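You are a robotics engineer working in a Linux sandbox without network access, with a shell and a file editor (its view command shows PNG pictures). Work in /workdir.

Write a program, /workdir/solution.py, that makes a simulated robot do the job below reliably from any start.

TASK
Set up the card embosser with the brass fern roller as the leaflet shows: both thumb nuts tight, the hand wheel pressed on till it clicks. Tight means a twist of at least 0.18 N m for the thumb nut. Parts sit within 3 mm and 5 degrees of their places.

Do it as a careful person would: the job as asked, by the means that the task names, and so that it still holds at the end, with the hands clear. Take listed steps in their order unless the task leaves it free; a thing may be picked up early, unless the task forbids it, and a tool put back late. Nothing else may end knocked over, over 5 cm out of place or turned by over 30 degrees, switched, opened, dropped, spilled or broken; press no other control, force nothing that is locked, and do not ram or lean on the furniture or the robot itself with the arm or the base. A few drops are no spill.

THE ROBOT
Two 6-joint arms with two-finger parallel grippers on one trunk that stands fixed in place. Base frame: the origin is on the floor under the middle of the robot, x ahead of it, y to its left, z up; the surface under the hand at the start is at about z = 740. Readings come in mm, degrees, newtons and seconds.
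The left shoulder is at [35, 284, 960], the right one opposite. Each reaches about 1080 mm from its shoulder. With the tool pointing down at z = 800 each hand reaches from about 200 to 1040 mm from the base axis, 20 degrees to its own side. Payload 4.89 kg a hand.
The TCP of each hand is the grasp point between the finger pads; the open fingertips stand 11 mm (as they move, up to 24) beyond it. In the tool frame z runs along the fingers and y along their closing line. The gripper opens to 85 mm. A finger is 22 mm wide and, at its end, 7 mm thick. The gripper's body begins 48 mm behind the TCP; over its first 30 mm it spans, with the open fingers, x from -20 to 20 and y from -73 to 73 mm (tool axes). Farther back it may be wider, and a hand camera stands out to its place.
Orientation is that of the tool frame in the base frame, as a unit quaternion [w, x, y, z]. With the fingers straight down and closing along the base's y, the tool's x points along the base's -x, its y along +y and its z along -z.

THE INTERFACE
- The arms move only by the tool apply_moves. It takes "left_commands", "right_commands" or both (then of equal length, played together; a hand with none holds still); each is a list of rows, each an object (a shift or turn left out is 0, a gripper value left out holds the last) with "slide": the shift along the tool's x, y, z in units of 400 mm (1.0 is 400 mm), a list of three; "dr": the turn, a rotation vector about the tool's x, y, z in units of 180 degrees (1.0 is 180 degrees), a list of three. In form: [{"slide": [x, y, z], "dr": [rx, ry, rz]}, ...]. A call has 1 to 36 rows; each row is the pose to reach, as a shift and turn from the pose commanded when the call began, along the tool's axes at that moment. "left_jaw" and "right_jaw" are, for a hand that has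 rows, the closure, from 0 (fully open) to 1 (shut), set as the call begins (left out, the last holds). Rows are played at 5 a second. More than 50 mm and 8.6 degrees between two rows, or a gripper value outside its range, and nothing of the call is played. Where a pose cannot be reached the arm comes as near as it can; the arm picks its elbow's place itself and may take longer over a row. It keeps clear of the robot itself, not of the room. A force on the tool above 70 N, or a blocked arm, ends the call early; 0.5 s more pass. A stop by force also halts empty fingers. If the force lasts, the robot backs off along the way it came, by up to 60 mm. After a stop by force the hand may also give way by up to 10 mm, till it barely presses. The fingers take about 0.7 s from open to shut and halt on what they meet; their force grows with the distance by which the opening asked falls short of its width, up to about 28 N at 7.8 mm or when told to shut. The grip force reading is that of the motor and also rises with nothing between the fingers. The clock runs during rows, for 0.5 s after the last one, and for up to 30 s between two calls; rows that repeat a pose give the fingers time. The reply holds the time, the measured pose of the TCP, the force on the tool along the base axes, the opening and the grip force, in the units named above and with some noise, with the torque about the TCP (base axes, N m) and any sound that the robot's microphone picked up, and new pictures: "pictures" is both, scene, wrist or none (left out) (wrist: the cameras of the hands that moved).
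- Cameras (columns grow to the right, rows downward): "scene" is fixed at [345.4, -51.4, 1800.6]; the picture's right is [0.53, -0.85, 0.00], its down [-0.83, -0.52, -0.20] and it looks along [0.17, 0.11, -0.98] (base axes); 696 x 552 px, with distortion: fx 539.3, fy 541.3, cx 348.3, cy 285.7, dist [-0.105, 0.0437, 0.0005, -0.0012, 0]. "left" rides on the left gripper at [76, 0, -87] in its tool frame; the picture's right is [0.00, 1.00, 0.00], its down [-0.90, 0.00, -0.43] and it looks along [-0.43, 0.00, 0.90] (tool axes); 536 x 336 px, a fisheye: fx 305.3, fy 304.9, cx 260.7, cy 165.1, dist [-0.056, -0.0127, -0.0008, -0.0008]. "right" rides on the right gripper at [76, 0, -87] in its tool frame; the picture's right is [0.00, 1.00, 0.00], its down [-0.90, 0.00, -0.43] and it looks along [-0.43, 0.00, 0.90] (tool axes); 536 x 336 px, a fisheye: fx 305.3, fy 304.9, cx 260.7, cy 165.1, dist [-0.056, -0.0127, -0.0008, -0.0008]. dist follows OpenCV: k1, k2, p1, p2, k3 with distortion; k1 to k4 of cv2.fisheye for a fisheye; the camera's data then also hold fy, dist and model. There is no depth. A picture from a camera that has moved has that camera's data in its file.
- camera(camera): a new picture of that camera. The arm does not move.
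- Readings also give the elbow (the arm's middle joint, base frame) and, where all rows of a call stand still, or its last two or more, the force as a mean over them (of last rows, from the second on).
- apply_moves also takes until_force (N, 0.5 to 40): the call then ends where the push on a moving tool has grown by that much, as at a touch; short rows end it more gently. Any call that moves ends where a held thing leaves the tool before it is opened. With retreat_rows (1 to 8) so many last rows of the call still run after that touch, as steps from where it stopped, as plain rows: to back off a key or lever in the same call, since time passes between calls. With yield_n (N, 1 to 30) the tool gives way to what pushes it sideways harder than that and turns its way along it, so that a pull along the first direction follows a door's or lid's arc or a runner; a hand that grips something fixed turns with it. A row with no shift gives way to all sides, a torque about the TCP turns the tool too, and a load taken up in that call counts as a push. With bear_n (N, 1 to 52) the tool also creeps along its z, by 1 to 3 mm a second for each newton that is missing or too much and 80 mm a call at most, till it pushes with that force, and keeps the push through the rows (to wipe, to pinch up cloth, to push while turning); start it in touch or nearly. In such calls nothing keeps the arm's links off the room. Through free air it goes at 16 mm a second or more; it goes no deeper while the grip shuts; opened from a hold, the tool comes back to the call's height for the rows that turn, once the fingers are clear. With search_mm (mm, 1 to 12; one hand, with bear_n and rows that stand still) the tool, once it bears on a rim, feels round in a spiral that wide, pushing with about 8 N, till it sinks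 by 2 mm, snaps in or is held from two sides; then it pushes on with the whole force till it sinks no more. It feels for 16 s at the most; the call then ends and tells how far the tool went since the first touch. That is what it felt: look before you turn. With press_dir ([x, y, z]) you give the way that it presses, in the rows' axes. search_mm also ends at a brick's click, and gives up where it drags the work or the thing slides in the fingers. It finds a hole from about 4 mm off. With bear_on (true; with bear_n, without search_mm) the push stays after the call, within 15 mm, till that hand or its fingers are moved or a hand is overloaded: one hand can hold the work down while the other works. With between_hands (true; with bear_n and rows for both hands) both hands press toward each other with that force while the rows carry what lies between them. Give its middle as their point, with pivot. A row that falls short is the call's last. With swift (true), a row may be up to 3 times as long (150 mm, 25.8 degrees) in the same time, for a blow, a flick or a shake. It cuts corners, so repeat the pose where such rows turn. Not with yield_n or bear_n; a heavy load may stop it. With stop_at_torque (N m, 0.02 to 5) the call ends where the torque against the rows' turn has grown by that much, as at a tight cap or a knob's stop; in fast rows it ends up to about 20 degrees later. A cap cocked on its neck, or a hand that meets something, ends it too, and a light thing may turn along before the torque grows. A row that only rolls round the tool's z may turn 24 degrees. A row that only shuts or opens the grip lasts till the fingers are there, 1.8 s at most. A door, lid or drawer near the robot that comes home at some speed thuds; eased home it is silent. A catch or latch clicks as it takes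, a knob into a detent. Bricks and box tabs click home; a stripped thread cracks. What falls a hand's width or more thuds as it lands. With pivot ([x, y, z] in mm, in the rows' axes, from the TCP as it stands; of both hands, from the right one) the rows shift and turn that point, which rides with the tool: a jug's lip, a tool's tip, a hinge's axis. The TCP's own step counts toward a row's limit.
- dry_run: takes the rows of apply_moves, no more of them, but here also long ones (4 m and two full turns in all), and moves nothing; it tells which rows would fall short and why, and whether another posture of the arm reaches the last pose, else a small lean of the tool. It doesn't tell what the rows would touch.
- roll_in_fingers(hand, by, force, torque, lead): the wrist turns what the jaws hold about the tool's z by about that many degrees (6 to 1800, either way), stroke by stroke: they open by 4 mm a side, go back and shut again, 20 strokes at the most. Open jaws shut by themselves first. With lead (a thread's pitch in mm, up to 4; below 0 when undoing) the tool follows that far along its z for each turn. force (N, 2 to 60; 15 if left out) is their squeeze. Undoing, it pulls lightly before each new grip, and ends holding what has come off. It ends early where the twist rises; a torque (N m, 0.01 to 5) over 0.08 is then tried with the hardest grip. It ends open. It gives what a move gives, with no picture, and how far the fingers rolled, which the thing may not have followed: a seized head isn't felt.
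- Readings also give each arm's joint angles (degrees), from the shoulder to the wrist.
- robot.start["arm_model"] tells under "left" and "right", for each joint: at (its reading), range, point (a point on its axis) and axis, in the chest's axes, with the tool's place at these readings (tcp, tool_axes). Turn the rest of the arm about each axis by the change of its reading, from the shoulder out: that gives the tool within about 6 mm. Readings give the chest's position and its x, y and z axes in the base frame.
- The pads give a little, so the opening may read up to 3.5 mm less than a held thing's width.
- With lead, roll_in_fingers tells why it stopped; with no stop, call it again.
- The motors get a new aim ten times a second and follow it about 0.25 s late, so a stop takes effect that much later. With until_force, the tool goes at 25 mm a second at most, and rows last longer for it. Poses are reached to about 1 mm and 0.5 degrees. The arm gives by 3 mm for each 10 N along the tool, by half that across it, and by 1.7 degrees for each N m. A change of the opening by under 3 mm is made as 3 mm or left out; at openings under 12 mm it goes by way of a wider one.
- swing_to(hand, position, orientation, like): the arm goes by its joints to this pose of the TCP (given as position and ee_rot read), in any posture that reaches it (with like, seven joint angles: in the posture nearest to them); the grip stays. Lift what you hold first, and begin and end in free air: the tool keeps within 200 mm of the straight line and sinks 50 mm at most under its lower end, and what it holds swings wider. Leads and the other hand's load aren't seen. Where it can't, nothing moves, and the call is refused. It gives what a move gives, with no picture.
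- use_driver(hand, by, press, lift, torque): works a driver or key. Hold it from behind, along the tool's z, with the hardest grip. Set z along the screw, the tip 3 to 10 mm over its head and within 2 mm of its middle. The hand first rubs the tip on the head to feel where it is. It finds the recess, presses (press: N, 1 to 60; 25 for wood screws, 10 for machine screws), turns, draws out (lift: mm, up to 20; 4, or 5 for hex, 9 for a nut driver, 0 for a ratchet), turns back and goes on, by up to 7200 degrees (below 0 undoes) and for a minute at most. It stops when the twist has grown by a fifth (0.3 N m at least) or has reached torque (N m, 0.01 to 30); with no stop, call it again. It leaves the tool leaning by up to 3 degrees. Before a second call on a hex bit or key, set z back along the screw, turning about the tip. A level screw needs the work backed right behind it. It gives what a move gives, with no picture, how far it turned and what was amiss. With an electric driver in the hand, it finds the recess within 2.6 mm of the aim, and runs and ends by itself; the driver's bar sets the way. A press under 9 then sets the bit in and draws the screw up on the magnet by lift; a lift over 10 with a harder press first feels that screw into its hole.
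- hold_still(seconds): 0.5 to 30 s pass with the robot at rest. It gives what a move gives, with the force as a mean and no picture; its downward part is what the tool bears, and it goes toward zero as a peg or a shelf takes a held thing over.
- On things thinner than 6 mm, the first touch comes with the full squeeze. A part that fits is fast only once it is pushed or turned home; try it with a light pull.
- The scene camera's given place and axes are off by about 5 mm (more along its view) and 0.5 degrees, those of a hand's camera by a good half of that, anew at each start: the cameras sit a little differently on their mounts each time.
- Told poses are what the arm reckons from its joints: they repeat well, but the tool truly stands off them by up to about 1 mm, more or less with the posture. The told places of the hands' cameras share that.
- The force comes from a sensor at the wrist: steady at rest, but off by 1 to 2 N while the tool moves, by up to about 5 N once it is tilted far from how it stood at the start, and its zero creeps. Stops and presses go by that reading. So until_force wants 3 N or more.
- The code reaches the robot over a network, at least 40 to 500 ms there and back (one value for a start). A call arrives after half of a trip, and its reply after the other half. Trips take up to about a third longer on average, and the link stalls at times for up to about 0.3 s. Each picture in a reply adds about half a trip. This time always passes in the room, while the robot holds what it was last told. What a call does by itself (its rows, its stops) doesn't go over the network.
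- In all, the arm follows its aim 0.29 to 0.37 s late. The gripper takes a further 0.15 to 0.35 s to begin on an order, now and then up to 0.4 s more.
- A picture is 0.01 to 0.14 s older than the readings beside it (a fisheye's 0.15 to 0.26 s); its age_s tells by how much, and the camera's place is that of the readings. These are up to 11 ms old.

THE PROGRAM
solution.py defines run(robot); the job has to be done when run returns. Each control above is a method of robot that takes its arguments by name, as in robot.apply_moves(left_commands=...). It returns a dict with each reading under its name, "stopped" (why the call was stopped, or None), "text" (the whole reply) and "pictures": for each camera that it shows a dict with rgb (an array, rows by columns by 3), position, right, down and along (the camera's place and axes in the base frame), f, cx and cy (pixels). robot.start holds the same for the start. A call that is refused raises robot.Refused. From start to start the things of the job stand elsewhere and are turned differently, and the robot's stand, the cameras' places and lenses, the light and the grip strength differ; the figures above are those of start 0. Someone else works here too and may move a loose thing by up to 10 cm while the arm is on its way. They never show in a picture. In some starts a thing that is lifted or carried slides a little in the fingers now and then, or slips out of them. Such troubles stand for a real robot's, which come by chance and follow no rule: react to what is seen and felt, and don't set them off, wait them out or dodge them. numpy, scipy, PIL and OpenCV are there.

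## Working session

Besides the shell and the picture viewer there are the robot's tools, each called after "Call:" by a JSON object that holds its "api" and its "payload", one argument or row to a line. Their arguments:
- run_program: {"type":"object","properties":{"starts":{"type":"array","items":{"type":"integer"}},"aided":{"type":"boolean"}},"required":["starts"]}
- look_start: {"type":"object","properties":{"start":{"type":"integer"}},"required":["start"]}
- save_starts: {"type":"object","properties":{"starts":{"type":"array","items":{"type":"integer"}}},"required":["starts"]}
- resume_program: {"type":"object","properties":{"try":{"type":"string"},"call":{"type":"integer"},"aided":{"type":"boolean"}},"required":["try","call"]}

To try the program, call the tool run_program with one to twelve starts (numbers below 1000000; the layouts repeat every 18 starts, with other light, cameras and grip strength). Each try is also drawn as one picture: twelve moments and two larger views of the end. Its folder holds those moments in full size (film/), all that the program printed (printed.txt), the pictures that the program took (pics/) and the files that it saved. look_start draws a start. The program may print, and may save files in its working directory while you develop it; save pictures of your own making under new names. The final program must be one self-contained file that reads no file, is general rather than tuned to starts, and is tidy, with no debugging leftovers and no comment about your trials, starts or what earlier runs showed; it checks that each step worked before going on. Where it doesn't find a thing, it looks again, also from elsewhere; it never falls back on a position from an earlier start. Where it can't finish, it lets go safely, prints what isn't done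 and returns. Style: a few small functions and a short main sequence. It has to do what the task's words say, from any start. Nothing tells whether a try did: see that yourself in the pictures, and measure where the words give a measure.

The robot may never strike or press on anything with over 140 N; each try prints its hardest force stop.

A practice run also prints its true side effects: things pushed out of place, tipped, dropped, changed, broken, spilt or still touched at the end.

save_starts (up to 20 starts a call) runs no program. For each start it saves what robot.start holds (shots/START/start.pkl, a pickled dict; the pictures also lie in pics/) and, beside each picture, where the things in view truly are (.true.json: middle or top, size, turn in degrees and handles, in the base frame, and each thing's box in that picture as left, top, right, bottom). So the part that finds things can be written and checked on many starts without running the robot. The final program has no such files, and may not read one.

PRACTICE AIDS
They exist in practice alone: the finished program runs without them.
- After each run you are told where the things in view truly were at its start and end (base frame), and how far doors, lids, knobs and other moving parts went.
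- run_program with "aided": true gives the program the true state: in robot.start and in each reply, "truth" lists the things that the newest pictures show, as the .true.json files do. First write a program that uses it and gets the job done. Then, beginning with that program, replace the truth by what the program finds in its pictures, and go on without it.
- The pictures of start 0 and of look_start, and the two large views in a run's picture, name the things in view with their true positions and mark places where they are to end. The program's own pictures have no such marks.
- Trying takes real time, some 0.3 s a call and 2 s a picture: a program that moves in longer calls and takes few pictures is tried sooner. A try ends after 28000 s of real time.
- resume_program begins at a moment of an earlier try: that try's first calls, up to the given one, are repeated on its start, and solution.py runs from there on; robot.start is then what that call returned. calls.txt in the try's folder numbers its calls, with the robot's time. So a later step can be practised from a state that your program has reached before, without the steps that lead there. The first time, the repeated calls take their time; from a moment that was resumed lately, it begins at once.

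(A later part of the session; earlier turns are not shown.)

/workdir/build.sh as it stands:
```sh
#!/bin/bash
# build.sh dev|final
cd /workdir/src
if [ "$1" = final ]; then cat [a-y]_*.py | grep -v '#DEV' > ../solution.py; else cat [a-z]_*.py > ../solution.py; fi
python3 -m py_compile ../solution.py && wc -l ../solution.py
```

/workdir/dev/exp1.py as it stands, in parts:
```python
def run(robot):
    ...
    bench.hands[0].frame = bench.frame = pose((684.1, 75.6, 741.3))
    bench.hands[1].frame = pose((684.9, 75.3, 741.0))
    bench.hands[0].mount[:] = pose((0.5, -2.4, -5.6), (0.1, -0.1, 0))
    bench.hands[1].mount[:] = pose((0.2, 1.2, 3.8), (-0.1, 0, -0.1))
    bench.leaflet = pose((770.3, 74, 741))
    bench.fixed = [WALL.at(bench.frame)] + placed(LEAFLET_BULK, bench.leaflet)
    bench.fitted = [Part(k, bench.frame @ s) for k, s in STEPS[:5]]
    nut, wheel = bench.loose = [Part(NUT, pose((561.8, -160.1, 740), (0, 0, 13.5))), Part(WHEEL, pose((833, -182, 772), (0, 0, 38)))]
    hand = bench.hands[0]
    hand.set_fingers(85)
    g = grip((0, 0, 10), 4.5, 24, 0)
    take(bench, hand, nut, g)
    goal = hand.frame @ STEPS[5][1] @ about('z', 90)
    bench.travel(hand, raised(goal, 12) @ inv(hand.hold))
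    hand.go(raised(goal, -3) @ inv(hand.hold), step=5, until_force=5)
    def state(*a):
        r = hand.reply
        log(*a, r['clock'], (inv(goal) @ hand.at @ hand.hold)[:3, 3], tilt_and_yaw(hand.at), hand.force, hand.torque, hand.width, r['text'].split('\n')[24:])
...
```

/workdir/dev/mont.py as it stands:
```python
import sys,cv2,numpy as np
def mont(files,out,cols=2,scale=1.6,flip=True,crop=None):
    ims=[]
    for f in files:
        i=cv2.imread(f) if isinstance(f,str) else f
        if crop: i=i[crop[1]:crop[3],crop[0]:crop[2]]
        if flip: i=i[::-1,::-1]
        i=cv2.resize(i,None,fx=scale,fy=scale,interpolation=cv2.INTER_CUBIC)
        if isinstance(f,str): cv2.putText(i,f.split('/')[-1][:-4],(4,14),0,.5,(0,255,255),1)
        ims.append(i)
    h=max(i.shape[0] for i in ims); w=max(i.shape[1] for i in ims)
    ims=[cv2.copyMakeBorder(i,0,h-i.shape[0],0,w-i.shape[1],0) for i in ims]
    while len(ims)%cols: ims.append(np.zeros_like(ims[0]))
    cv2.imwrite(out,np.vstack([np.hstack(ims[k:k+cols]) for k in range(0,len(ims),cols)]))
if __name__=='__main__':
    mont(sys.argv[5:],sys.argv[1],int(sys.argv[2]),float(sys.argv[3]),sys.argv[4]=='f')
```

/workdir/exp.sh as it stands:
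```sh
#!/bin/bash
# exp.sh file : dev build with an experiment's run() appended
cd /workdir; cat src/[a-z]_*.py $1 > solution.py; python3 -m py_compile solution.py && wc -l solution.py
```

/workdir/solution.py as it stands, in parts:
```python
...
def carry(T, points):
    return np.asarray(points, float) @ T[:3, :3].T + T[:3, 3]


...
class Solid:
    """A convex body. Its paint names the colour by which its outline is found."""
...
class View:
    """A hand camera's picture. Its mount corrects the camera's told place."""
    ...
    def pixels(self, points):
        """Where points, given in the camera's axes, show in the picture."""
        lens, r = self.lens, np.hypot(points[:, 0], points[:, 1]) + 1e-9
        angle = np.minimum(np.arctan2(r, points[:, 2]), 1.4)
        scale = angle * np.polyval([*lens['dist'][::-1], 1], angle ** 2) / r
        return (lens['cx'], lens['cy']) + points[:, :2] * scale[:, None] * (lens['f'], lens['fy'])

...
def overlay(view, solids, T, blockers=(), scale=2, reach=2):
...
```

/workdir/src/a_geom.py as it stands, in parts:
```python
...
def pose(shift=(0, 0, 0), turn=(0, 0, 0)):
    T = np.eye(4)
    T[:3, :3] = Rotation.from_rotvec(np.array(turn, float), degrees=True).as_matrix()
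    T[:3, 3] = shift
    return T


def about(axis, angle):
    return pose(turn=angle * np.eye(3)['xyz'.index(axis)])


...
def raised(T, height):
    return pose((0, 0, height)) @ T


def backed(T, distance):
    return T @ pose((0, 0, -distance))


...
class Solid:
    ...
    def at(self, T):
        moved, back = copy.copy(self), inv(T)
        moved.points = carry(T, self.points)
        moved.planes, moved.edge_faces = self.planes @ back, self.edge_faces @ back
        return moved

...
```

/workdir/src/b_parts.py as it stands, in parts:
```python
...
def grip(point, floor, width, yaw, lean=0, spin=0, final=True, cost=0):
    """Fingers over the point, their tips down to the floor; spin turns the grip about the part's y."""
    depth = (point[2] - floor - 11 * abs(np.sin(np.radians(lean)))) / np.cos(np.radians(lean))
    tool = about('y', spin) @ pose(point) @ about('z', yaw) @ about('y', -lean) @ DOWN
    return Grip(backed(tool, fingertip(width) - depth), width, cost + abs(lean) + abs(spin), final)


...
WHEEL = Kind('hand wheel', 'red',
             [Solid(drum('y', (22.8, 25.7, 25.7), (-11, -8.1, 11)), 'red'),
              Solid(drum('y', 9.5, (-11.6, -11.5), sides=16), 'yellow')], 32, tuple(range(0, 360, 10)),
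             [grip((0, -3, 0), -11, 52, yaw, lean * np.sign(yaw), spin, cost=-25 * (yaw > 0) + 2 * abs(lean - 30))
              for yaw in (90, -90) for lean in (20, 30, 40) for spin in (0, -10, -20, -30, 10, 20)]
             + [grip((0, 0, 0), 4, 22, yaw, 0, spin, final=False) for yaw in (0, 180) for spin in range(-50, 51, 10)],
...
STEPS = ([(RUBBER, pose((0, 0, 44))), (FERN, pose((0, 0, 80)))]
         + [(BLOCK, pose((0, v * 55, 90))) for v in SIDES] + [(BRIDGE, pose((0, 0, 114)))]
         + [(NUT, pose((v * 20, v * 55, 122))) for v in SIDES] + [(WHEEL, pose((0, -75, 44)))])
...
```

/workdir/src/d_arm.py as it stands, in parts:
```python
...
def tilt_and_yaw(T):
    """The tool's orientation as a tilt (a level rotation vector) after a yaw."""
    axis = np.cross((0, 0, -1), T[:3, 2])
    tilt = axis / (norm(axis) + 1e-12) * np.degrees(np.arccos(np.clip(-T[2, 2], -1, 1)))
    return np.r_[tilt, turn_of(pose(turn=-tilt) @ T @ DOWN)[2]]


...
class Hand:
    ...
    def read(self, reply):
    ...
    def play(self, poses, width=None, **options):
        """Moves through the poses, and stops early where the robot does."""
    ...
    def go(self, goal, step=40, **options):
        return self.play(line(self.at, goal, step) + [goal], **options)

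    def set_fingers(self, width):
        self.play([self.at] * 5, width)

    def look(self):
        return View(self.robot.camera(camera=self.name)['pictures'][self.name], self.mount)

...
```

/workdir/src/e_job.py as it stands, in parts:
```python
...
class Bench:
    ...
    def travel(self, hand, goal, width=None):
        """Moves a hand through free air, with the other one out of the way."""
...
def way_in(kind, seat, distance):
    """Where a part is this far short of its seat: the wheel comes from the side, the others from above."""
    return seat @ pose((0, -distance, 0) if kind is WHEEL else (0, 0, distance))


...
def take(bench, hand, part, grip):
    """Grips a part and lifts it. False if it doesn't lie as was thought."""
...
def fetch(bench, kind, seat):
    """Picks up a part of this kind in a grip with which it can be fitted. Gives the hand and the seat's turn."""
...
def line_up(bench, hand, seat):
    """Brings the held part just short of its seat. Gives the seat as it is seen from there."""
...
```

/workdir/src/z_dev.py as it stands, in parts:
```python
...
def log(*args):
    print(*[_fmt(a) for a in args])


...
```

```bash
cd /workdir; R=runs/014_start0; head -36 $R/printed.txt | cut -c1-200; ls $R/pics; python3 dev/mont.py /tmp/m.png 2 1.4 f $(ls $R/pics/*.png | sed -n '2,3p;7,8p')
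```

```text
   [fit001_take] take left thumb nut 0.98 <561.8 -160.1 740.0 | 0.0 0.0 13.5> <561.4 -159.7 740.1 | 0.0 0.0 13.5> grip <-0.0 0.0 28.9 | 0.0 180.0 0.0>
  at grasp <-0.2 -0.4 -0.2 | -0.2 -0.1 0.2> [-0.30 0.00 0.50]
  gripped 24.10 27.40 [-0.20 -0.30 0.50]
   stopped: stopped in row 4 (left hand): the force on the tool changed by as much as was asked; the commanded pose now lies on the row's line, as far along as th
in 262.60 [-0.36 -1.09 4.15] [-0.08 0.41 0.00 90.00] [0.80 0.70 0.30] [-0.11 -0.02 0.01] 24.10 ()
roll 90 264.90 [-0.90 -1.10 3.85] [0.00 0.34 0.00 -0.11] [1.60 -1.50 5.90] [-0.07 0.12 0.02] 24.10 ()
roll 90 267.30 [-1.00 -0.88 3.55] [-0.24 0.24 0.00 -90.08] [1.10 -2.20 3.50] [-0.04 0.06 0.03] 24.10 ()
roll -180 274.70 [-0.15 -0.66 22.75] [-0.24 0.08 0.00 90.16] [0.20 -0.50 -0.30] [0.08 0.01 -0.02] 31.20 ()
regrip 278.70 [-1.54 -1.07 3.65] [-0.24 0.24 0.00 89.60] [1.70 0.40 0.50] [-0.06 0.00 0.00] 24.10 ()
roll 90 281.10 [-0.60 -0.25 3.35] [0.00 0.46 0.00 -0.46] [-1.30 2.30 5.20] [0.19 0.15 0.02] 24.10 ()
roll 90 283.50 [0.10 -0.94 3.25] [0.16 0.32 0.00 -90.32] [0.40 3.80 3.90] [0.02 -0.05 0.02] 24.10 ()
roll -180 290.90 [-1.90 -0.57 22.95] [-0.16 0.65 0.00 89.92] [1.00 0.20 -0.10] [-0.04 0.12 0.00] 31.20 ()
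regrip 294.80 [-0.48 -0.97 3.25] [0.08 0.24 0.00 89.35] [1.40 -0.30 0.00] [0.01 0.04 0.00] 24.10 ()
roll 90 297.20 [-0.62 -1.08 2.95] [0.34 -0.00 0.00 -0.57] [1.50 -1.90 3.50] [-0.10 0.09 0.02] 24.10 ()
roll 90 299.60 [-0.84 -0.86 2.65] [0.08 0.08 0.00 -90.49] [-3.00 -2.80 6.00] [-0.13 -0.10 0.02] 24.10 ()
roll -180 307.00 [-0.12 -1.03 22.05] [0.00 0.32 0.00 89.68] [0.20 0.30 -0.60] [-0.04 0.01 0.00] 31.20 ()
regrip 311.00 [-1.20 -1.04 2.85] [0.24 -0.08 0.00 89.11] [-0.10 0.20 -0.10] [-0.03 -0.02 0.01] 24.10 ()
roll 90 313.40 [-0.62 -0.54 2.45] [0.34 -0.12 0.00 -0.57] [-3.20 2.90 6.00] [0.05 0.06 0.03] 24.10 ()
roll 90 315.80 [-0.11 -1.17 2.25] [0.32 -0.33 0.00 -90.65] [-3.50 3.10 6.90] [0.02 0.04 0.02] 24.10 ()
roll -180 323.20 [-1.90 -1.37 21.95] [0.24 0.24 0.00 89.51] [0.50 0.60 -0.60] [-0.08 0.05 -0.01] 31.20 ()
regrip 327.10 [-1.08 -0.98 2.05] [0.08 -0.57 0.00 89.03] [0.80 -1.10 0.50] [0.01 0.07 0.01] 24.10 ()
roll 90 329.50 [-0.80 -0.73 1.75] [-0.00 -0.69 -0.00 -0.80] [0.20 -0.30 3.90] [-0.15 0.12 0.02] 24.10 ()
roll 90 331.90 [-0.34 -0.89 1.35] [0.08 -0.57 0.00 -90.97] [-0.60 0.10 6.10] [-0.03 0.11 0.02] 24.10 ()
roll -180 339.30 [-0.76 -0.94 20.55] [0.32 -0.49 0.00 88.87] [0.00 0.10 -0.20] [-0.02 -0.01 -0.02] 31.20 ()
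regrip 343.30 [-1.07 -0.97 1.25] [-0.09 -0.73 -0.00 89.35] [1.00 0.40 0.40] [-0.07 0.05 -0.01] 24.10 ()
roll 90 345.70 [-0.66 -0.47 0.95] [-0.12 -0.57 -0.00 -0.57] [-0.70 1.60 4.10] [-0.30 -0.02 0.03] 24.10 ()
roll 90 348.10 [-0.16 -1.05 0.55] [-0.16 -0.49 -0.00 -90.65] [-1.10 0.90 4.10] [-0.06 -0.07 0.03] 24.10 ()
roll -180 355.50 [-0.70 -1.17 20.45] [0.24 -0.73 0.00 89.35] [0.10 0.00 0.00] [0.00 0.01 -0.02] 31.20 ()
regrip 359.40 [-1.46 -0.92 0.35] [-0.08 -0.24 -0.00 89.35] [0.40 -0.20 -0.20] [0.03 -0.02 0.01] 24.10 ()
roll 4 360.80 [-1.51 -0.85 0.35] [-0.17 -0.16 -0.00 85.38] [0.50 0.40 0.20] [-0.05 0.05 0.03] 24.10 ()
roll 4 362.20 [-1.41 -0.83 0.35] [-0.17 -0.15 -0.00 81.40] [0.20 0.20 -0.10] [-0.01 0.01 0.01] 24.10 ()
roll 4 363.60 [-1.37 -0.85 0.35] [-0.11 -0.23 -0.00 77.50] [-0.10 0.00 0.30] [0.01 -0.03 0.02] 24.10 ()
recognise hand wheel <833.0 -182.0 772.0 | 0.0 0.0 38.0> ((0.82, <833.2 -181.6 771.9 | 0.0 0.0 37.3>))
   [fit002_take] take right hand wheel 0.79 <833.2 -181.6 771.9 | 0.0 0.0 37.3> <833.0 -182.1 773.3 | 0.0 0.0 37.4> grip <-0.0 -7.5 12.4 | -116.4 116.4 20.5>
  at grasp <0.2 0.2 -0.0 | -0.2 0.4 -0.1> [0.80 -0.70 1.10]
  gripped 51.60 27.50 [0.70 -0.90 1.30]
162_left.json
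162_left.png
221_left.json
221_left.png
224_left.json
224_left.png
228_right.json
228_right.png
230_right.json
230_right.png
237_right.json
237_right.png
239_right.json
239_right.png
255_right.json
255_right.png
```

View /tmp/m.png

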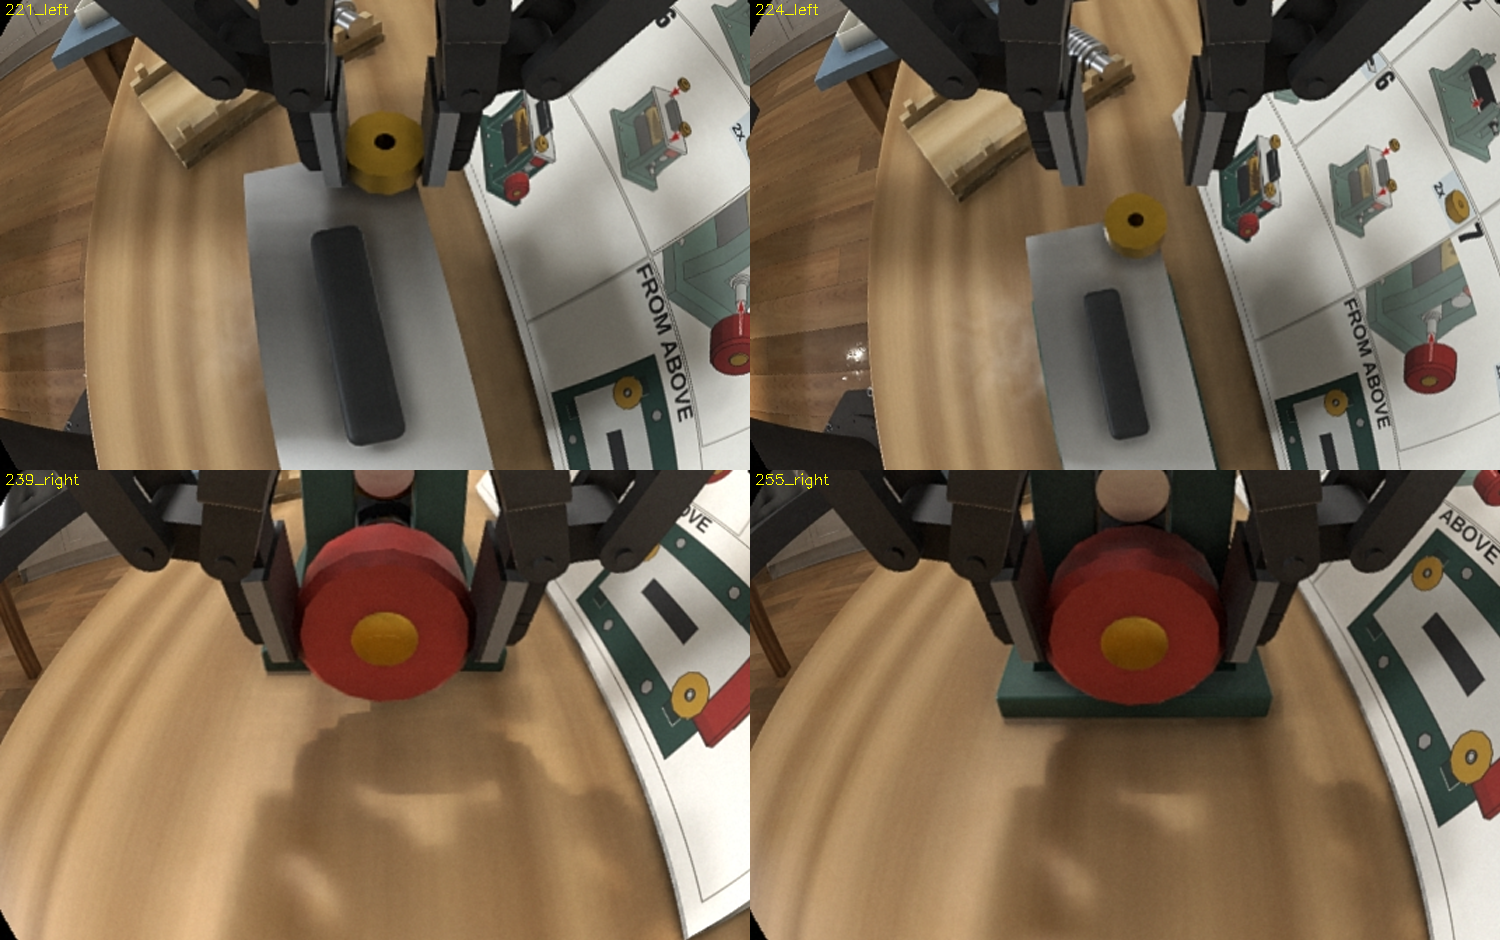

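```bash
cd /workdir; python3 - <<'E'
s=open('dev/exp1.py').read()
head=s[:s.index("    hand = bench.hands[0]\n")]
body='''
    std = set(robot.start.keys())
    def state(*a):
        r = hand.reply
        log(*a, r['clock'], (inv(goal) @ hand.at @ hand.hold)[:3, 3], tilt_and_yaw(hand.at), hand.force, hand.torque, hand.width,
            {k: v for k, v in r.items() if k not in std}, r['text'].split('chest axes')[1].split('\\n')[1:])
    bench.hands[0].set_fingers(85)
    hand, g, turn = fetch(bench, WHEEL, STEPS[7][1])
    hand.go(pose((0, -60, 0)) @ hand.at)
    hand.go(pose((-150, 0, 0)) @ hand.at)
    goal = line_up(bench, hand, STEPS[7][1] @ turn)
    hand.go(way_in(WHEEL, goal, -3) @ inv(hand.hold), step=3, until_force=7)
    state('touch')
    for f in (8, 12, 15, 18, 21, 24, 28, 32):
        hand.play([hand.at] * 8, bear_n=f, press_dir=list(hand.at[:3, :3].T @ (0, 1, 0)))
        state('push', f)
    hand.look()
    hand.go(pose((0, -1.5, 0)) @ hand.at)
    state('pull')
    hand.go(pose((0, -1.5, 0)) @ hand.at)
    state('pull')
    hand.set_fingers(68)
    hand.load = None
    hand.go(backed(hand.at, 70))
    bench.loose.remove(wheel)
    hand.look()
    hand = bench.hands[0]
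    g = grip((0, 0, 10), 4.5, 24, 0)
    take(bench, hand, nut, g)
    goal = hand.frame @ STEPS[5][1] @ about('z', 135)
    bench.travel(hand, raised(goal, 12) @ inv(hand.hold))
    hand.go(raised(goal, -3) @ inv(hand.hold), step=5, until_force=5)
    state('in')
    top = hand.at
    def roll(by, n=None, **o):
        n = n or int(abs(by) / 22) + 1
        T = hand.at
        hand.play([T @ about('z', by * (k + 1) / n) for k in range(n)] + [T @ about('z', by)], **o)
        state('roll', by)
        return hand.reply['stopped']
    def screw():
        for s in range(9):
            if roll(270, bear_n=4, stop_at_torque=0.1): return
            T = raised(top, hand.at[2, 3] - top[2, 3] + 0.3)
            hand.set_fingers(31)
            hand.go(raised(hand.at, 22))
            roll(-270)
            hand.go(T, step=8, until_force=6)
            hand.set_fingers(0)
            state('regrip')
    screw()
    for k in range(16):
        roll(3, 2)
    hand.look()
'''
open('dev/exp1.py','w').write(head+body)
E
./exp.sh dev/exp1.py
```

```text
1015 solution.py
```

Call:
{"api": "resume_program", "payload": {
  "try": "008_start0",
  "call": 128
}}

```text
start 0: the program ran to its end; ended at 439 s after 93 calls; force stops 0; side effects: em nut1 is still touched; picture: runs/015_start0/film.png
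truly, at the start (base frame, mm): rubber roller middle [578.0, 313.0, 772.0], turned 31.0 degrees; fern roller middle [635.0, 357.0, 772.0], turned 31.0 degrees; pressure block middle [580.0, -271.0, 752.0], turned -101.0 degrees; pressure block middle [823.0, -256.0, 752.0], turned 67.0 degrees; bridge plate middle [568.0, 70.0, 755.0], turned 99.0 degrees; thumb nut middle [667.0, -181.0, 747.0], turned 134.0 degrees; thumb nut middle [562.0, -161.0, 747.0], turned 81.0 degrees; hand wheel middle [833.0, -182.0, 772.0], turned -142.0 degrees; roller cradle middle [636.0, 357.0, 757.0], turned -59.0 degrees; ribbed roller middle [697.0, 394.0, 772.0], turned 31.0 degrees; embosser leaflet middle [873.0, 87.0, 873.0], turned -90.0 degrees
truly, at the end (base frame, mm): rubber roller middle [685.0, 67.0, 784.0], turned 0.0 degrees; fern roller middle [685.0, 76.0, 820.0], turned 0.0 degrees; pressure block middle [685.0, 20.0, 842.0], turned -90.0 degrees; pressure block middle [685.0, 130.0, 842.0], turned -90.0 degrees; bridge plate middle [685.0, 75.0, 870.0], turned 90.0 degrees; thumb nut middle [656.0, -209.0, 747.0], turned -126.0 degrees; thumb nut middle [705.0, 130.0, 870.0], turned 149.0 degrees; hand wheel middle [685.0, -2.0, 784.0], turned 180.0 degrees; embosser leaflet middle [873.0, 87.0, 873.0], turned -90.0 degrees; roller cradle middle [635.0, 357.0, 757.0], turned -59.0 degrees; ribbed roller middle [697.0, 394.0, 772.0], turned 31.0 degrees; chock block middle [833.0, -183.0, 746.0], turned -52.0 degrees; yellow t-shirt middle [583.0, -646.0, 762.0], its own corners (two of the hem, then the upper outer ends) [[564.0, -698.0, 743.0], [582.0, -639.0, 742.0], [650.0, -667.0, 741.0], [471.0, -596.0, 741.0]], the middle of its top edge [591.0, -589.0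, 742.0], 22% lying open
.02 -0.01 0.12] 24.10 {"left joints allow a turn about the tool's z of": [110.0, -240.0]} ()
roll 3 420.20 [-1.76 0.30 1.75] [-0.94 -0.40 -0.00 -81.24] [1.00 0.20 -0.40] [-0.06 0.07 0.17] 24.10 {"left joints allow a turn about the tool's z of": [100.0, -240.0]} ()
roll 3 421.60 [-1.75 0.32 1.75] [-0.95 -0.37 -0.00 -84.09] [0.70 -0.30 0.50] [0.06 0.00 0.13] 24.10 {"left joints allow a turn about the tool's z of": [100.0, -240.0]} ()
roll 3 423.00 [-1.73 0.34 1.75] [-0.96 -0.35 -0.00 -87.25] [-0.30 0.80 0.60] [-0.12 0.06 0.22] 24.10 {"left joints allow a turn about the tool's z of": [100.0, -250.0]} ()
roll 3 424.40 [-1.65 0.32 1.75] [-0.81 -0.48 -0.00 -90.32] [1.50 0.30 -1.00] [-0.04 0.11 0.26] 24.10 {"left joints allow a turn about the tool's z of": [90.0, -250.0]} ()
roll 3 425.80 [-1.71 0.32 1.75] [-0.90 -0.38 -0.00 -92.92] [-0.10 0.10 0.10] [-0.07 -0.04 0.37] 24.40 {"left joints allow a turn about the tool's z of": [90.0, -250.0]} ()
roll 3 427.20 [-1.70 0.40 1.75] [-0.99 -0.27 -0.00 -95.84] [1.10 -0.30 -0.50] [-0.03 -0.06 0.38] 24.40 {"left joints allow a turn about the tool's z of": [90.0, -250.0]} ()
roll 3 428.60 [-1.68 0.41 1.65] [-0.99 -0.25 -0.00 -98.92] [1.00 -0.70 0.00] [0.01 -0.11 0.33] 24.40 {"left joints allow a turn about the tool's z of": [80.0, -260.0]} ()
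roll 3 430.00 [-1.48 0.25 1.64] [-0.70 -0.42 -0.00 -102.09] [-1.30 0.50 1.60] [-0.05 -0.14 0.32] 24.80 {"left joints allow a turn about the tool's z of": [80.0, -260.0]} ()
roll 3 431.40 [-1.51 0.27 1.55] [-0.96 -0.45 -0.00 -104.95] [0.70 -0.20 -0.40] [-0.07 -0.10 0.30] 25.20 {"left joints allow a turn about the tool's z of": [80.0, -260.0]} ()
roll 3 432.80 [-1.49 0.20 1.55] [-1.04 -0.33 -0.00 -107.98] [-1.10 -0.20 1.00] [0.04 0.01 0.34] 25.20 {"left joints allow a turn about the tool's z of": [80.0, -270.0]} ()
roll 3 434.20 [-1.44 0.10 1.45] [-0.82 -0.42 -0.00 -111.03] [-0.20 0.30 0.30] [0.00 0.11 0.28] 25.60 {"left joints allow a turn about the tool's z of": [70.0, -270.0]} ()
roll 3 435.60 [-1.35 0.16 1.45] [-0.80 -0.24 -0.00 -114.08] [2.20 -0.30 0.20] [0.04 0.16 0.23] 25.60 {"left joints allow a turn about the tool's z of": [70.0, -270.0]} ()
roll 3 437.00 [-1.38 0.13 1.45] [-1.00 -0.34 -0.00 -117.17] [-0.70 0.20 0.60] [-0.02 0.01 0.26] 26.00 {"left joints allow a turn about the tool's z of": [70.0, -280.0]} ()
roll 3 438.40 [-1.36 0.07 1.44] [-0.70 -0.40 -0.00 -120.10] [1.30 -0.30 -0.20] [0.04 0.04 0.18] 26.00 {"left joints allow a turn about the tool's z of": [60.0, -280.0]} ()
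```

```bash
cd /workdir; cut -c1-260 runs/015_start0/printed.txt
```

```text
recognise hand wheel <833.0 -182.0 772.0 | 0.0 0.0 38.0> ((0.77, <833.1 -181.8 772.0 | 0.0 0.0 37.4>))
   [fit001_take] take right hand wheel 0.79 <833.1 -181.8 772.0 | 0.0 0.0 37.4> <833.2 -182.0 773.5 | 0.0 0.0 37.6> grip <-0.0 -7.5 12.4 | -116.4 116.4 20.5>
  at grasp <0.5 -0.6 -0.6 | 0.3 0.1 -0.0> [0.60 -0.70 0.70]
  gripped 51.60 27.60 [0.40 -0.50 0.20]
   [fit002_check_hold]   hold 0.70 <-0.5 -0.1 -0.2 | 0.0 2.4 0.1>
   [fit003_check_hold]   hold 0.66 <-0.5 -0.1 0.2 | -0.0 -0.1 -0.0>
   [fit004_line_up]   frame here 0.80 <0.2 0.8 0.4 | 0.0 0.0 0.0>
  lined up <0.2 -18.8 -0.9 | 0.3 0.0 -0.1> [1.00 -0.60 -1.10]
   stopped: stopped in row 5 (right hand): the force on the tool changed by as much as was asked; the commanded pose now lies on the row's line, as far along as t
touch 268.80 [0.42 -14.10 -0.27] [21.76 -0.26 0.00 89.92] [0.50 0.50 -0.50] [0.05 0.13 0.08] 51.20 {'stopped in row 5 (right hand)': "the force on the tool changed by as much as was asked; the commanded pose now lies on the row's line, as far along as the tool
push 8 271.20 [0.32 -3.10 -0.37] [21.76 -0.26 0.00 89.92] [-0.10 -5.20 -0.70] [0.16 0.07 0.09] 51.20 {} ()
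push 12 273.60 [0.48 -2.73 -0.49] [21.60 -0.10 0.00 89.92] [-0.90 -11.70 -0.30] [0.09 0.09 0.14] 51.20 {} ()
push 15 276.00 [0.49 -2.57 -0.41] [21.43 -0.11 0.00 89.84] [0.30 -14.40 -0.50] [0.06 0.12 0.11] 51.20 {} ()
push 18 278.40 [0.48 -2.43 -0.35] [21.19 -0.06 0.00 89.67] [-1.20 -17.50 -0.10] [-0.04 0.10 0.08] 51.20 {} ()
push 21 280.80 [0.25 -1.76 -0.17] [21.03 0.00 0.00 90.00] [-2.80 -22.10 0.20] [-0.04 0.11 0.26] 51.20 {'heard': 'snap'} (heard: snap)
push 24 283.10 [0.15 -1.66 -0.17] [21.03 0.00 0.00 90.00] [-1.70 -23.50 0.10] [-0.17 0.09 0.27] 51.20 {} ()
push 28 285.50 [0.22 -1.42 -0.21] [20.78 0.10 0.00 90.08] [-3.30 -27.40 0.50] [-0.22 0.09 0.36] 51.20 {} ()
push 32 287.90 [0.24 0.23 0.06] [20.52 0.03 0.00 90.16] [-4.70 -30.80 0.90] [-0.31 0.13 0.45] 51.20 {} ()
pull 289.30 [0.21 0.25 0.07] [20.62 0.13 0.00 90.25] [-3.20 -26.90 0.60] [-0.35 0.14 0.42] 51.20 {} ()
pull 290.50 [0.21 0.25 0.07] [20.62 0.13 0.00 90.25] [-4.20 -25.00 0.70] [-0.32 0.15 0.40] 51.20 {} ()
   [fit005_take] take left thumb nut 0.88 <561.8 -160.1 740.0 | 0.0 0.0 13.5> <561.8 -159.8 740.0 | 0.0 0.0 13.5> grip <-0.0 0.0 28.9 | 0.0 180.0 0.0>
  at grasp <0.0 -0.2 0.2 | 0.1 0.4 0.2> [0.10 -0.10 0.00]
  gripped 24.10 27.20 [0.20 -0.10 0.70]
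   stopped: stopped in row 3 (left hand): the force on the tool changed by as much as was asked; the commanded pose now lies on the row's line, as far along as th
in 319.20 [-0.44 -0.26 6.04] [-0.52 -0.65 -0.00 134.82] [0.80 0.00 -4.10] [-0.09 -0.11 0.00] 24.10 {"left joints allow a turn about the tool's z of": [320.0, -20.0], 'stopped in row 3 (left hand)': "the force on the tool changed by as much as was asked; the co
roll 270 323.70 [-1.36 0.58 5.44] [-0.68 -0.16 -0.00 -135.08] [3.40 -4.20 2.50] [0.01 0.15 0.02] 24.10 {"left joints allow a turn about the tool's z of": [50.0, -290.0]} ()
roll -270 330.90 [0.72 0.49 25.14] [0.06 -0.15 0.00 134.97] [0.60 0.00 -0.40] [0.00 0.06 -0.02] 31.20 {"left joints allow a turn about the tool's z of": [320.0, -20.0]} ()
regrip 334.90 [-1.06 -0.19 5.94] [-0.88 -0.63 -0.00 134.97] [-0.20 -0.80 1.10] [-0.07 0.12 -0.01] 24.10 {"left joints allow a turn about the tool's z of": [320.0, -20.0]} ()
roll 270 339.10 [-1.28 0.12 4.65] [-0.91 -0.50 -0.00 -135.33] [-0.10 -0.70 4.70] [0.05 0.16 0.02] 24.10 {"left joints allow a turn about the tool's z of": [50.0, -290.0]} ()
roll -270 346.40 [-0.31 -0.30 25.24] [-0.67 -0.71 -0.00 134.72] [-0.30 0.00 -0.50] [-0.01 -0.06 -0.02] 31.20 {"left joints allow a turn about the tool's z of": [320.0, -20.0]} ()
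regrip 350.60 [-1.47 -0.23 4.64] [-0.61 -0.87 -0.00 135.08] [0.90 1.30 0.10] [-0.07 -0.01 0.01] 24.10 {"left joints allow a turn about the tool's z of": [320.0, -20.0]} ()
roll 270 354.80 [-1.17 -0.11 3.84] [-0.64 -0.26 -0.00 -135.18] [-0.20 0.50 4.10] [-0.01 0.22 0.01] 24.10 {"left joints allow a turn about the tool's z of": [50.0, -290.0]} ()
roll -270 362.20 [-1.30 -0.16 24.24] [-0.67 -0.72 -0.00 134.97] [0.40 0.30 -0.70] [-0.05 0.04 0.00] 31.20 {"left joints allow a turn about the tool's z of": [320.0, -20.0]} ()
regrip 366.20 [-0.31 -0.16 4.34] [-0.67 -0.71 -0.00 134.82] [0.20 0.90 0.20] [-0.08 -0.05 0.01] 24.10 {"left joints allow a turn about the tool's z of": [320.0, -20.0]} ()
roll 270 369.90 [-1.44 0.91 3.15] [-0.87 -0.60 -0.00 -135.48] [1.50 -1.50 3.30] [-0.05 0.17 0.02] 24.10 {"left joints allow a turn about the tool's z of": [50.0, -290.0]} ()
roll -270 377.30 [-0.09 0.09 22.84] [-0.52 -0.65 -0.00 134.72] [-0.10 0.50 -1.10] [-0.08 -0.02 0.00] 31.20 {"left joints allow a turn about the tool's z of": [320.0, -20.0]} ()
regrip 381.30 [-0.28 -0.17 3.84] [-0.42 -0.70 -0.00 134.61] [1.20 1.70 0.60] [-0.13 0.01 -0.01] 24.10 {"left joints allow a turn about the tool's z of": [320.0, -20.0]} ()
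roll 270 385.40 [-1.40 0.52 2.74] [-0.65 -0.52 -0.00 -135.33] [-0.70 -2.90 2.50] [-0.11 0.03 0.02] 24.10 {"left joints allow a turn about the tool's z of": [50.0, -290.0]} ()
roll -270 392.80 [-0.34 0.03 23.24] [-0.58 -0.50 -0.00 134.82] [-0.20 0.50 -0.60] [-0.09 -0.04 -0.02] 31.20 {"left joints allow a turn about the tool's z of": [320.0, -20.0]} ()
regrip 396.80 [-0.84 -0.04 2.84] [-0.58 -0.50 -0.00 134.72] [-0.30 0.00 0.40] [-0.06 0.00 0.00] 24.10 {"left joints allow a turn about the tool's z of": [320.0, -20.0]} ()
roll 270 400.90 [-1.31 0.64 1.94] [-0.70 -0.41 -0.00 -135.44] [-1.00 -2.70 4.30] [-0.11 0.22 0.02] 24.10 {"left joints allow a turn about the tool's z of": [50.0, -290.0]} ()
roll -270 408.40 [-0.26 0.02 21.94] [-0.46 -0.80 -0.00 134.97] [0.90 -0.30 -0.50] [0.02 0.10 0.00] 31.20 {"left joints allow a turn about the tool's z of": [320.0, -20.0]} ()
regrip 412.50 [-0.55 -0.20 2.64] [-0.75 -0.31 -0.00 134.72] [-1.40 -1.30 0.30] [-0.09 0.11 -0.01] 24.10 {"left joints allow a turn about the tool's z of": [320.0, -20.0]} ()
   stopped: stopped in row 11 (left hand): the torque grew by the amount asked; the commanded pose is now the measured one
roll 270 416.10 [-1.89 0.19 1.75] [-0.80 -0.69 -0.00 -73.01] [-0.30 -0.30 0.60] [0.05 -0.08 -0.11] 24.10 {"left joints allow a turn about the tool's z of": [110.0, -230.0], 'stopped in row 11 (left hand)': 'the torque grew by the amount asked; the commanded po
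roll 3 417.50 [-1.83 0.20 1.75] [-0.90 -0.61 -0.00 -75.37] [-0.30 0.40 -0.40] [-0.07 -0.06 0.10] 24.10 {"left joints allow a turn about the tool's z of": [110.0, -230.0]} ()
roll 3 418.90 [-1.76 0.23 1.75] [-0.85 -0.49 -0.00 -78.39] [0.70 -0.10 0.10] [-0.02 -0.01 0.12] 24.10 {"left joints allow a turn about the tool's z of": [110.0, -240.0]} ()
roll 3 420.20 [-1.76 0.30 1.75] [-0.94 -0.40 -0.00 -81.24] [1.00 0.20 -0.40] [-0.06 0.07 0.17] 24.10 {"left joints allow a turn about the tool's z of": [100.0, -240.0]} ()
roll 3 421.60 [-1.75 0.32 1.75] [-0.95 -0.37 -0.00 -84.09] [0.70 -0.30 0.50] [0.06 0.00 0.13] 24.10 {"left joints allow a turn about the tool's z of": [100.0, -240.0]} ()
roll 3 423.00 [-1.73 0.34 1.75] [-0.96 -0.35 -0.00 -87.25] [-0.30 0.80 0.60] [-0.12 0.06 0.22] 24.10 {"left joints allow a turn about the tool's z of": [100.0, -250.0]} ()
roll 3 424.40 [-1.65 0.32 1.75] [-0.81 -0.48 -0.00 -90.32] [1.50 0.30 -1.00] [-0.04 0.11 0.26] 24.10 {"left joints allow a turn about the tool's z of": [90.0, -250.0]} ()
roll 3 425.80 [-1.71 0.32 1.75] [-0.90 -0.38 -0.00 -92.92] [-0.10 0.10 0.10] [-0.07 -0.04 0.37] 24.40 {"left joints allow a turn about the tool's z of": [90.0, -250.0]} ()
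roll 3 427.20 [-1.70 0.40 1.75] [-0.99 -0.27 -0.00 -95.84] [1.10 -0.30 -0.50] [-0.03 -0.06 0.38] 24.40 {"left joints allow a turn about the tool's z of": [90.0, -250.0]} ()
roll 3 428.60 [-1.68 0.41 1.65] [-0.99 -0.25 -0.00 -98.92] [1.00 -0.70 0.00] [0.01 -0.11 0.33] 24.40 {"left joints allow a turn about the tool's z of": [80.0, -260.0]} ()
roll 3 430.00 [-1.48 0.25 1.64] [-0.70 -0.42 -0.00 -102.09] [-1.30 0.50 1.60] [-0.05 -0.14 0.32] 24.80 {"left joints allow a turn about the tool's z of": [80.0, -260.0]} ()
roll 3 431.40 [-1.51 0.27 1.55] [-0.96 -0.45 -0.00 -104.95] [0.70 -0.20 -0.40] [-0.07 -0.10 0.30] 25.20 {"left joints allow a turn about the tool's z of": [80.0, -260.0]} ()
roll 3 432.80 [-1.49 0.20 1.55] [-1.04 -0.33 -0.00 -107.98] [-1.10 -0.20 1.00] [0.04 0.01 0.34] 25.20 {"left joints allow a turn about the tool's z of": [80.0, -270.0]} ()
roll 3 434.20 [-1.44 0.10 1.45] [-0.82 -0.42 -0.00 -111.03] [-0.20 0.30 0.30] [0.00 0.11 0.28] 25.60 {"left joints allow a turn about the tool's z of": [70.0, -270.0]} ()
roll 3 435.60 [-1.35 0.16 1.45] [-0.80 -0.24 -0.00 -114.08] [2.20 -0.30 0.20] [0.04 0.16 0.23] 25.60 {"left joints allow a turn about the tool's z of": [70.0, -270.0]} ()
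roll 3 437.00 [-1.38 0.13 1.45] [-1.00 -0.34 -0.00 -117.17] [-0.70 0.20 0.60] [-0.02 0.01 0.26] 26.00 {"left joints allow a turn about the tool's z of": [70.0, -280.0]} ()
roll 3 438.40 [-1.36 0.07 1.44] [-0.70 -0.40 -0.00 -120.10] [1.30 -0.30 -0.20] [0.04 0.04 0.18] 26.00 {"left joints allow a turn about the tool's z of": [60.0, -280.0]} ()
```

```bash
cd /workdir; ./build.sh dev; cat > dev/refit.py <<'E'
import sys, pickle, cv2, numpy as np
sys.path.insert(0,'/workdir')
import solution as S
from solution import *
def load(f):
    d=pickle.load(open(f,'rb'))
    d['views']=[View(l,m) for l,m in d['views']]
    d['solids']=[Solid(p,q) for p,q in d['solids']]; d['blockers']=[Solid(p,q) for p,q in d['blockers']]
    return d
def crop(view,solids,T,blockers=(),scale=5,pad=14,reach=2):
    im=S.overlay(view,solids,T,blockers,scale,reach)
    px=view.pixels(carry(inv(view.at)@T,np.vstack([s.points for s in solids])))
    a=np.maximum(px.min(0)-pad,0).astype(int)*scale; b=(px.max(0)+pad).astype(int)*scale
    return im[a[1]:b[1],a[0]:b[0]]
def row(ims,out=None):
    h=max(i.shape[0] for i in ims)
    im=np.hstack([np.pad(i,((0,h-i.shape[0]),(0,4),(0,0))) for i in ims])
    if out: cv2.imwrite(out,im)
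    return im
def grid(ims,cols,out):
    rows=[row(ims[i:i+cols]) for i in range(0,len(ims),cols)]
    w=max(r.shape[1] for r in rows)
    cv2.imwrite(out,np.vstack([np.pad(r,((0,4),(0,w-r.shape[1]),(0,0))) for r in rows]))
E
python3 - <<'E'
import sys; sys.path.insert(0,'/workdir/dev')
from refit import *
import glob
ims=[]
for n in (1,6,2,8):
    d=load(glob.glob(f'/workdir/runs/008_start0/fit{n:03d}*.pkl')[0])
    ims.append(crop(d['views'][0],d['solids'],d['result'][0],d['blockers'],4))
row(ims,'/tmp/m.png')
E
```

```text
949 ../solution.py
```

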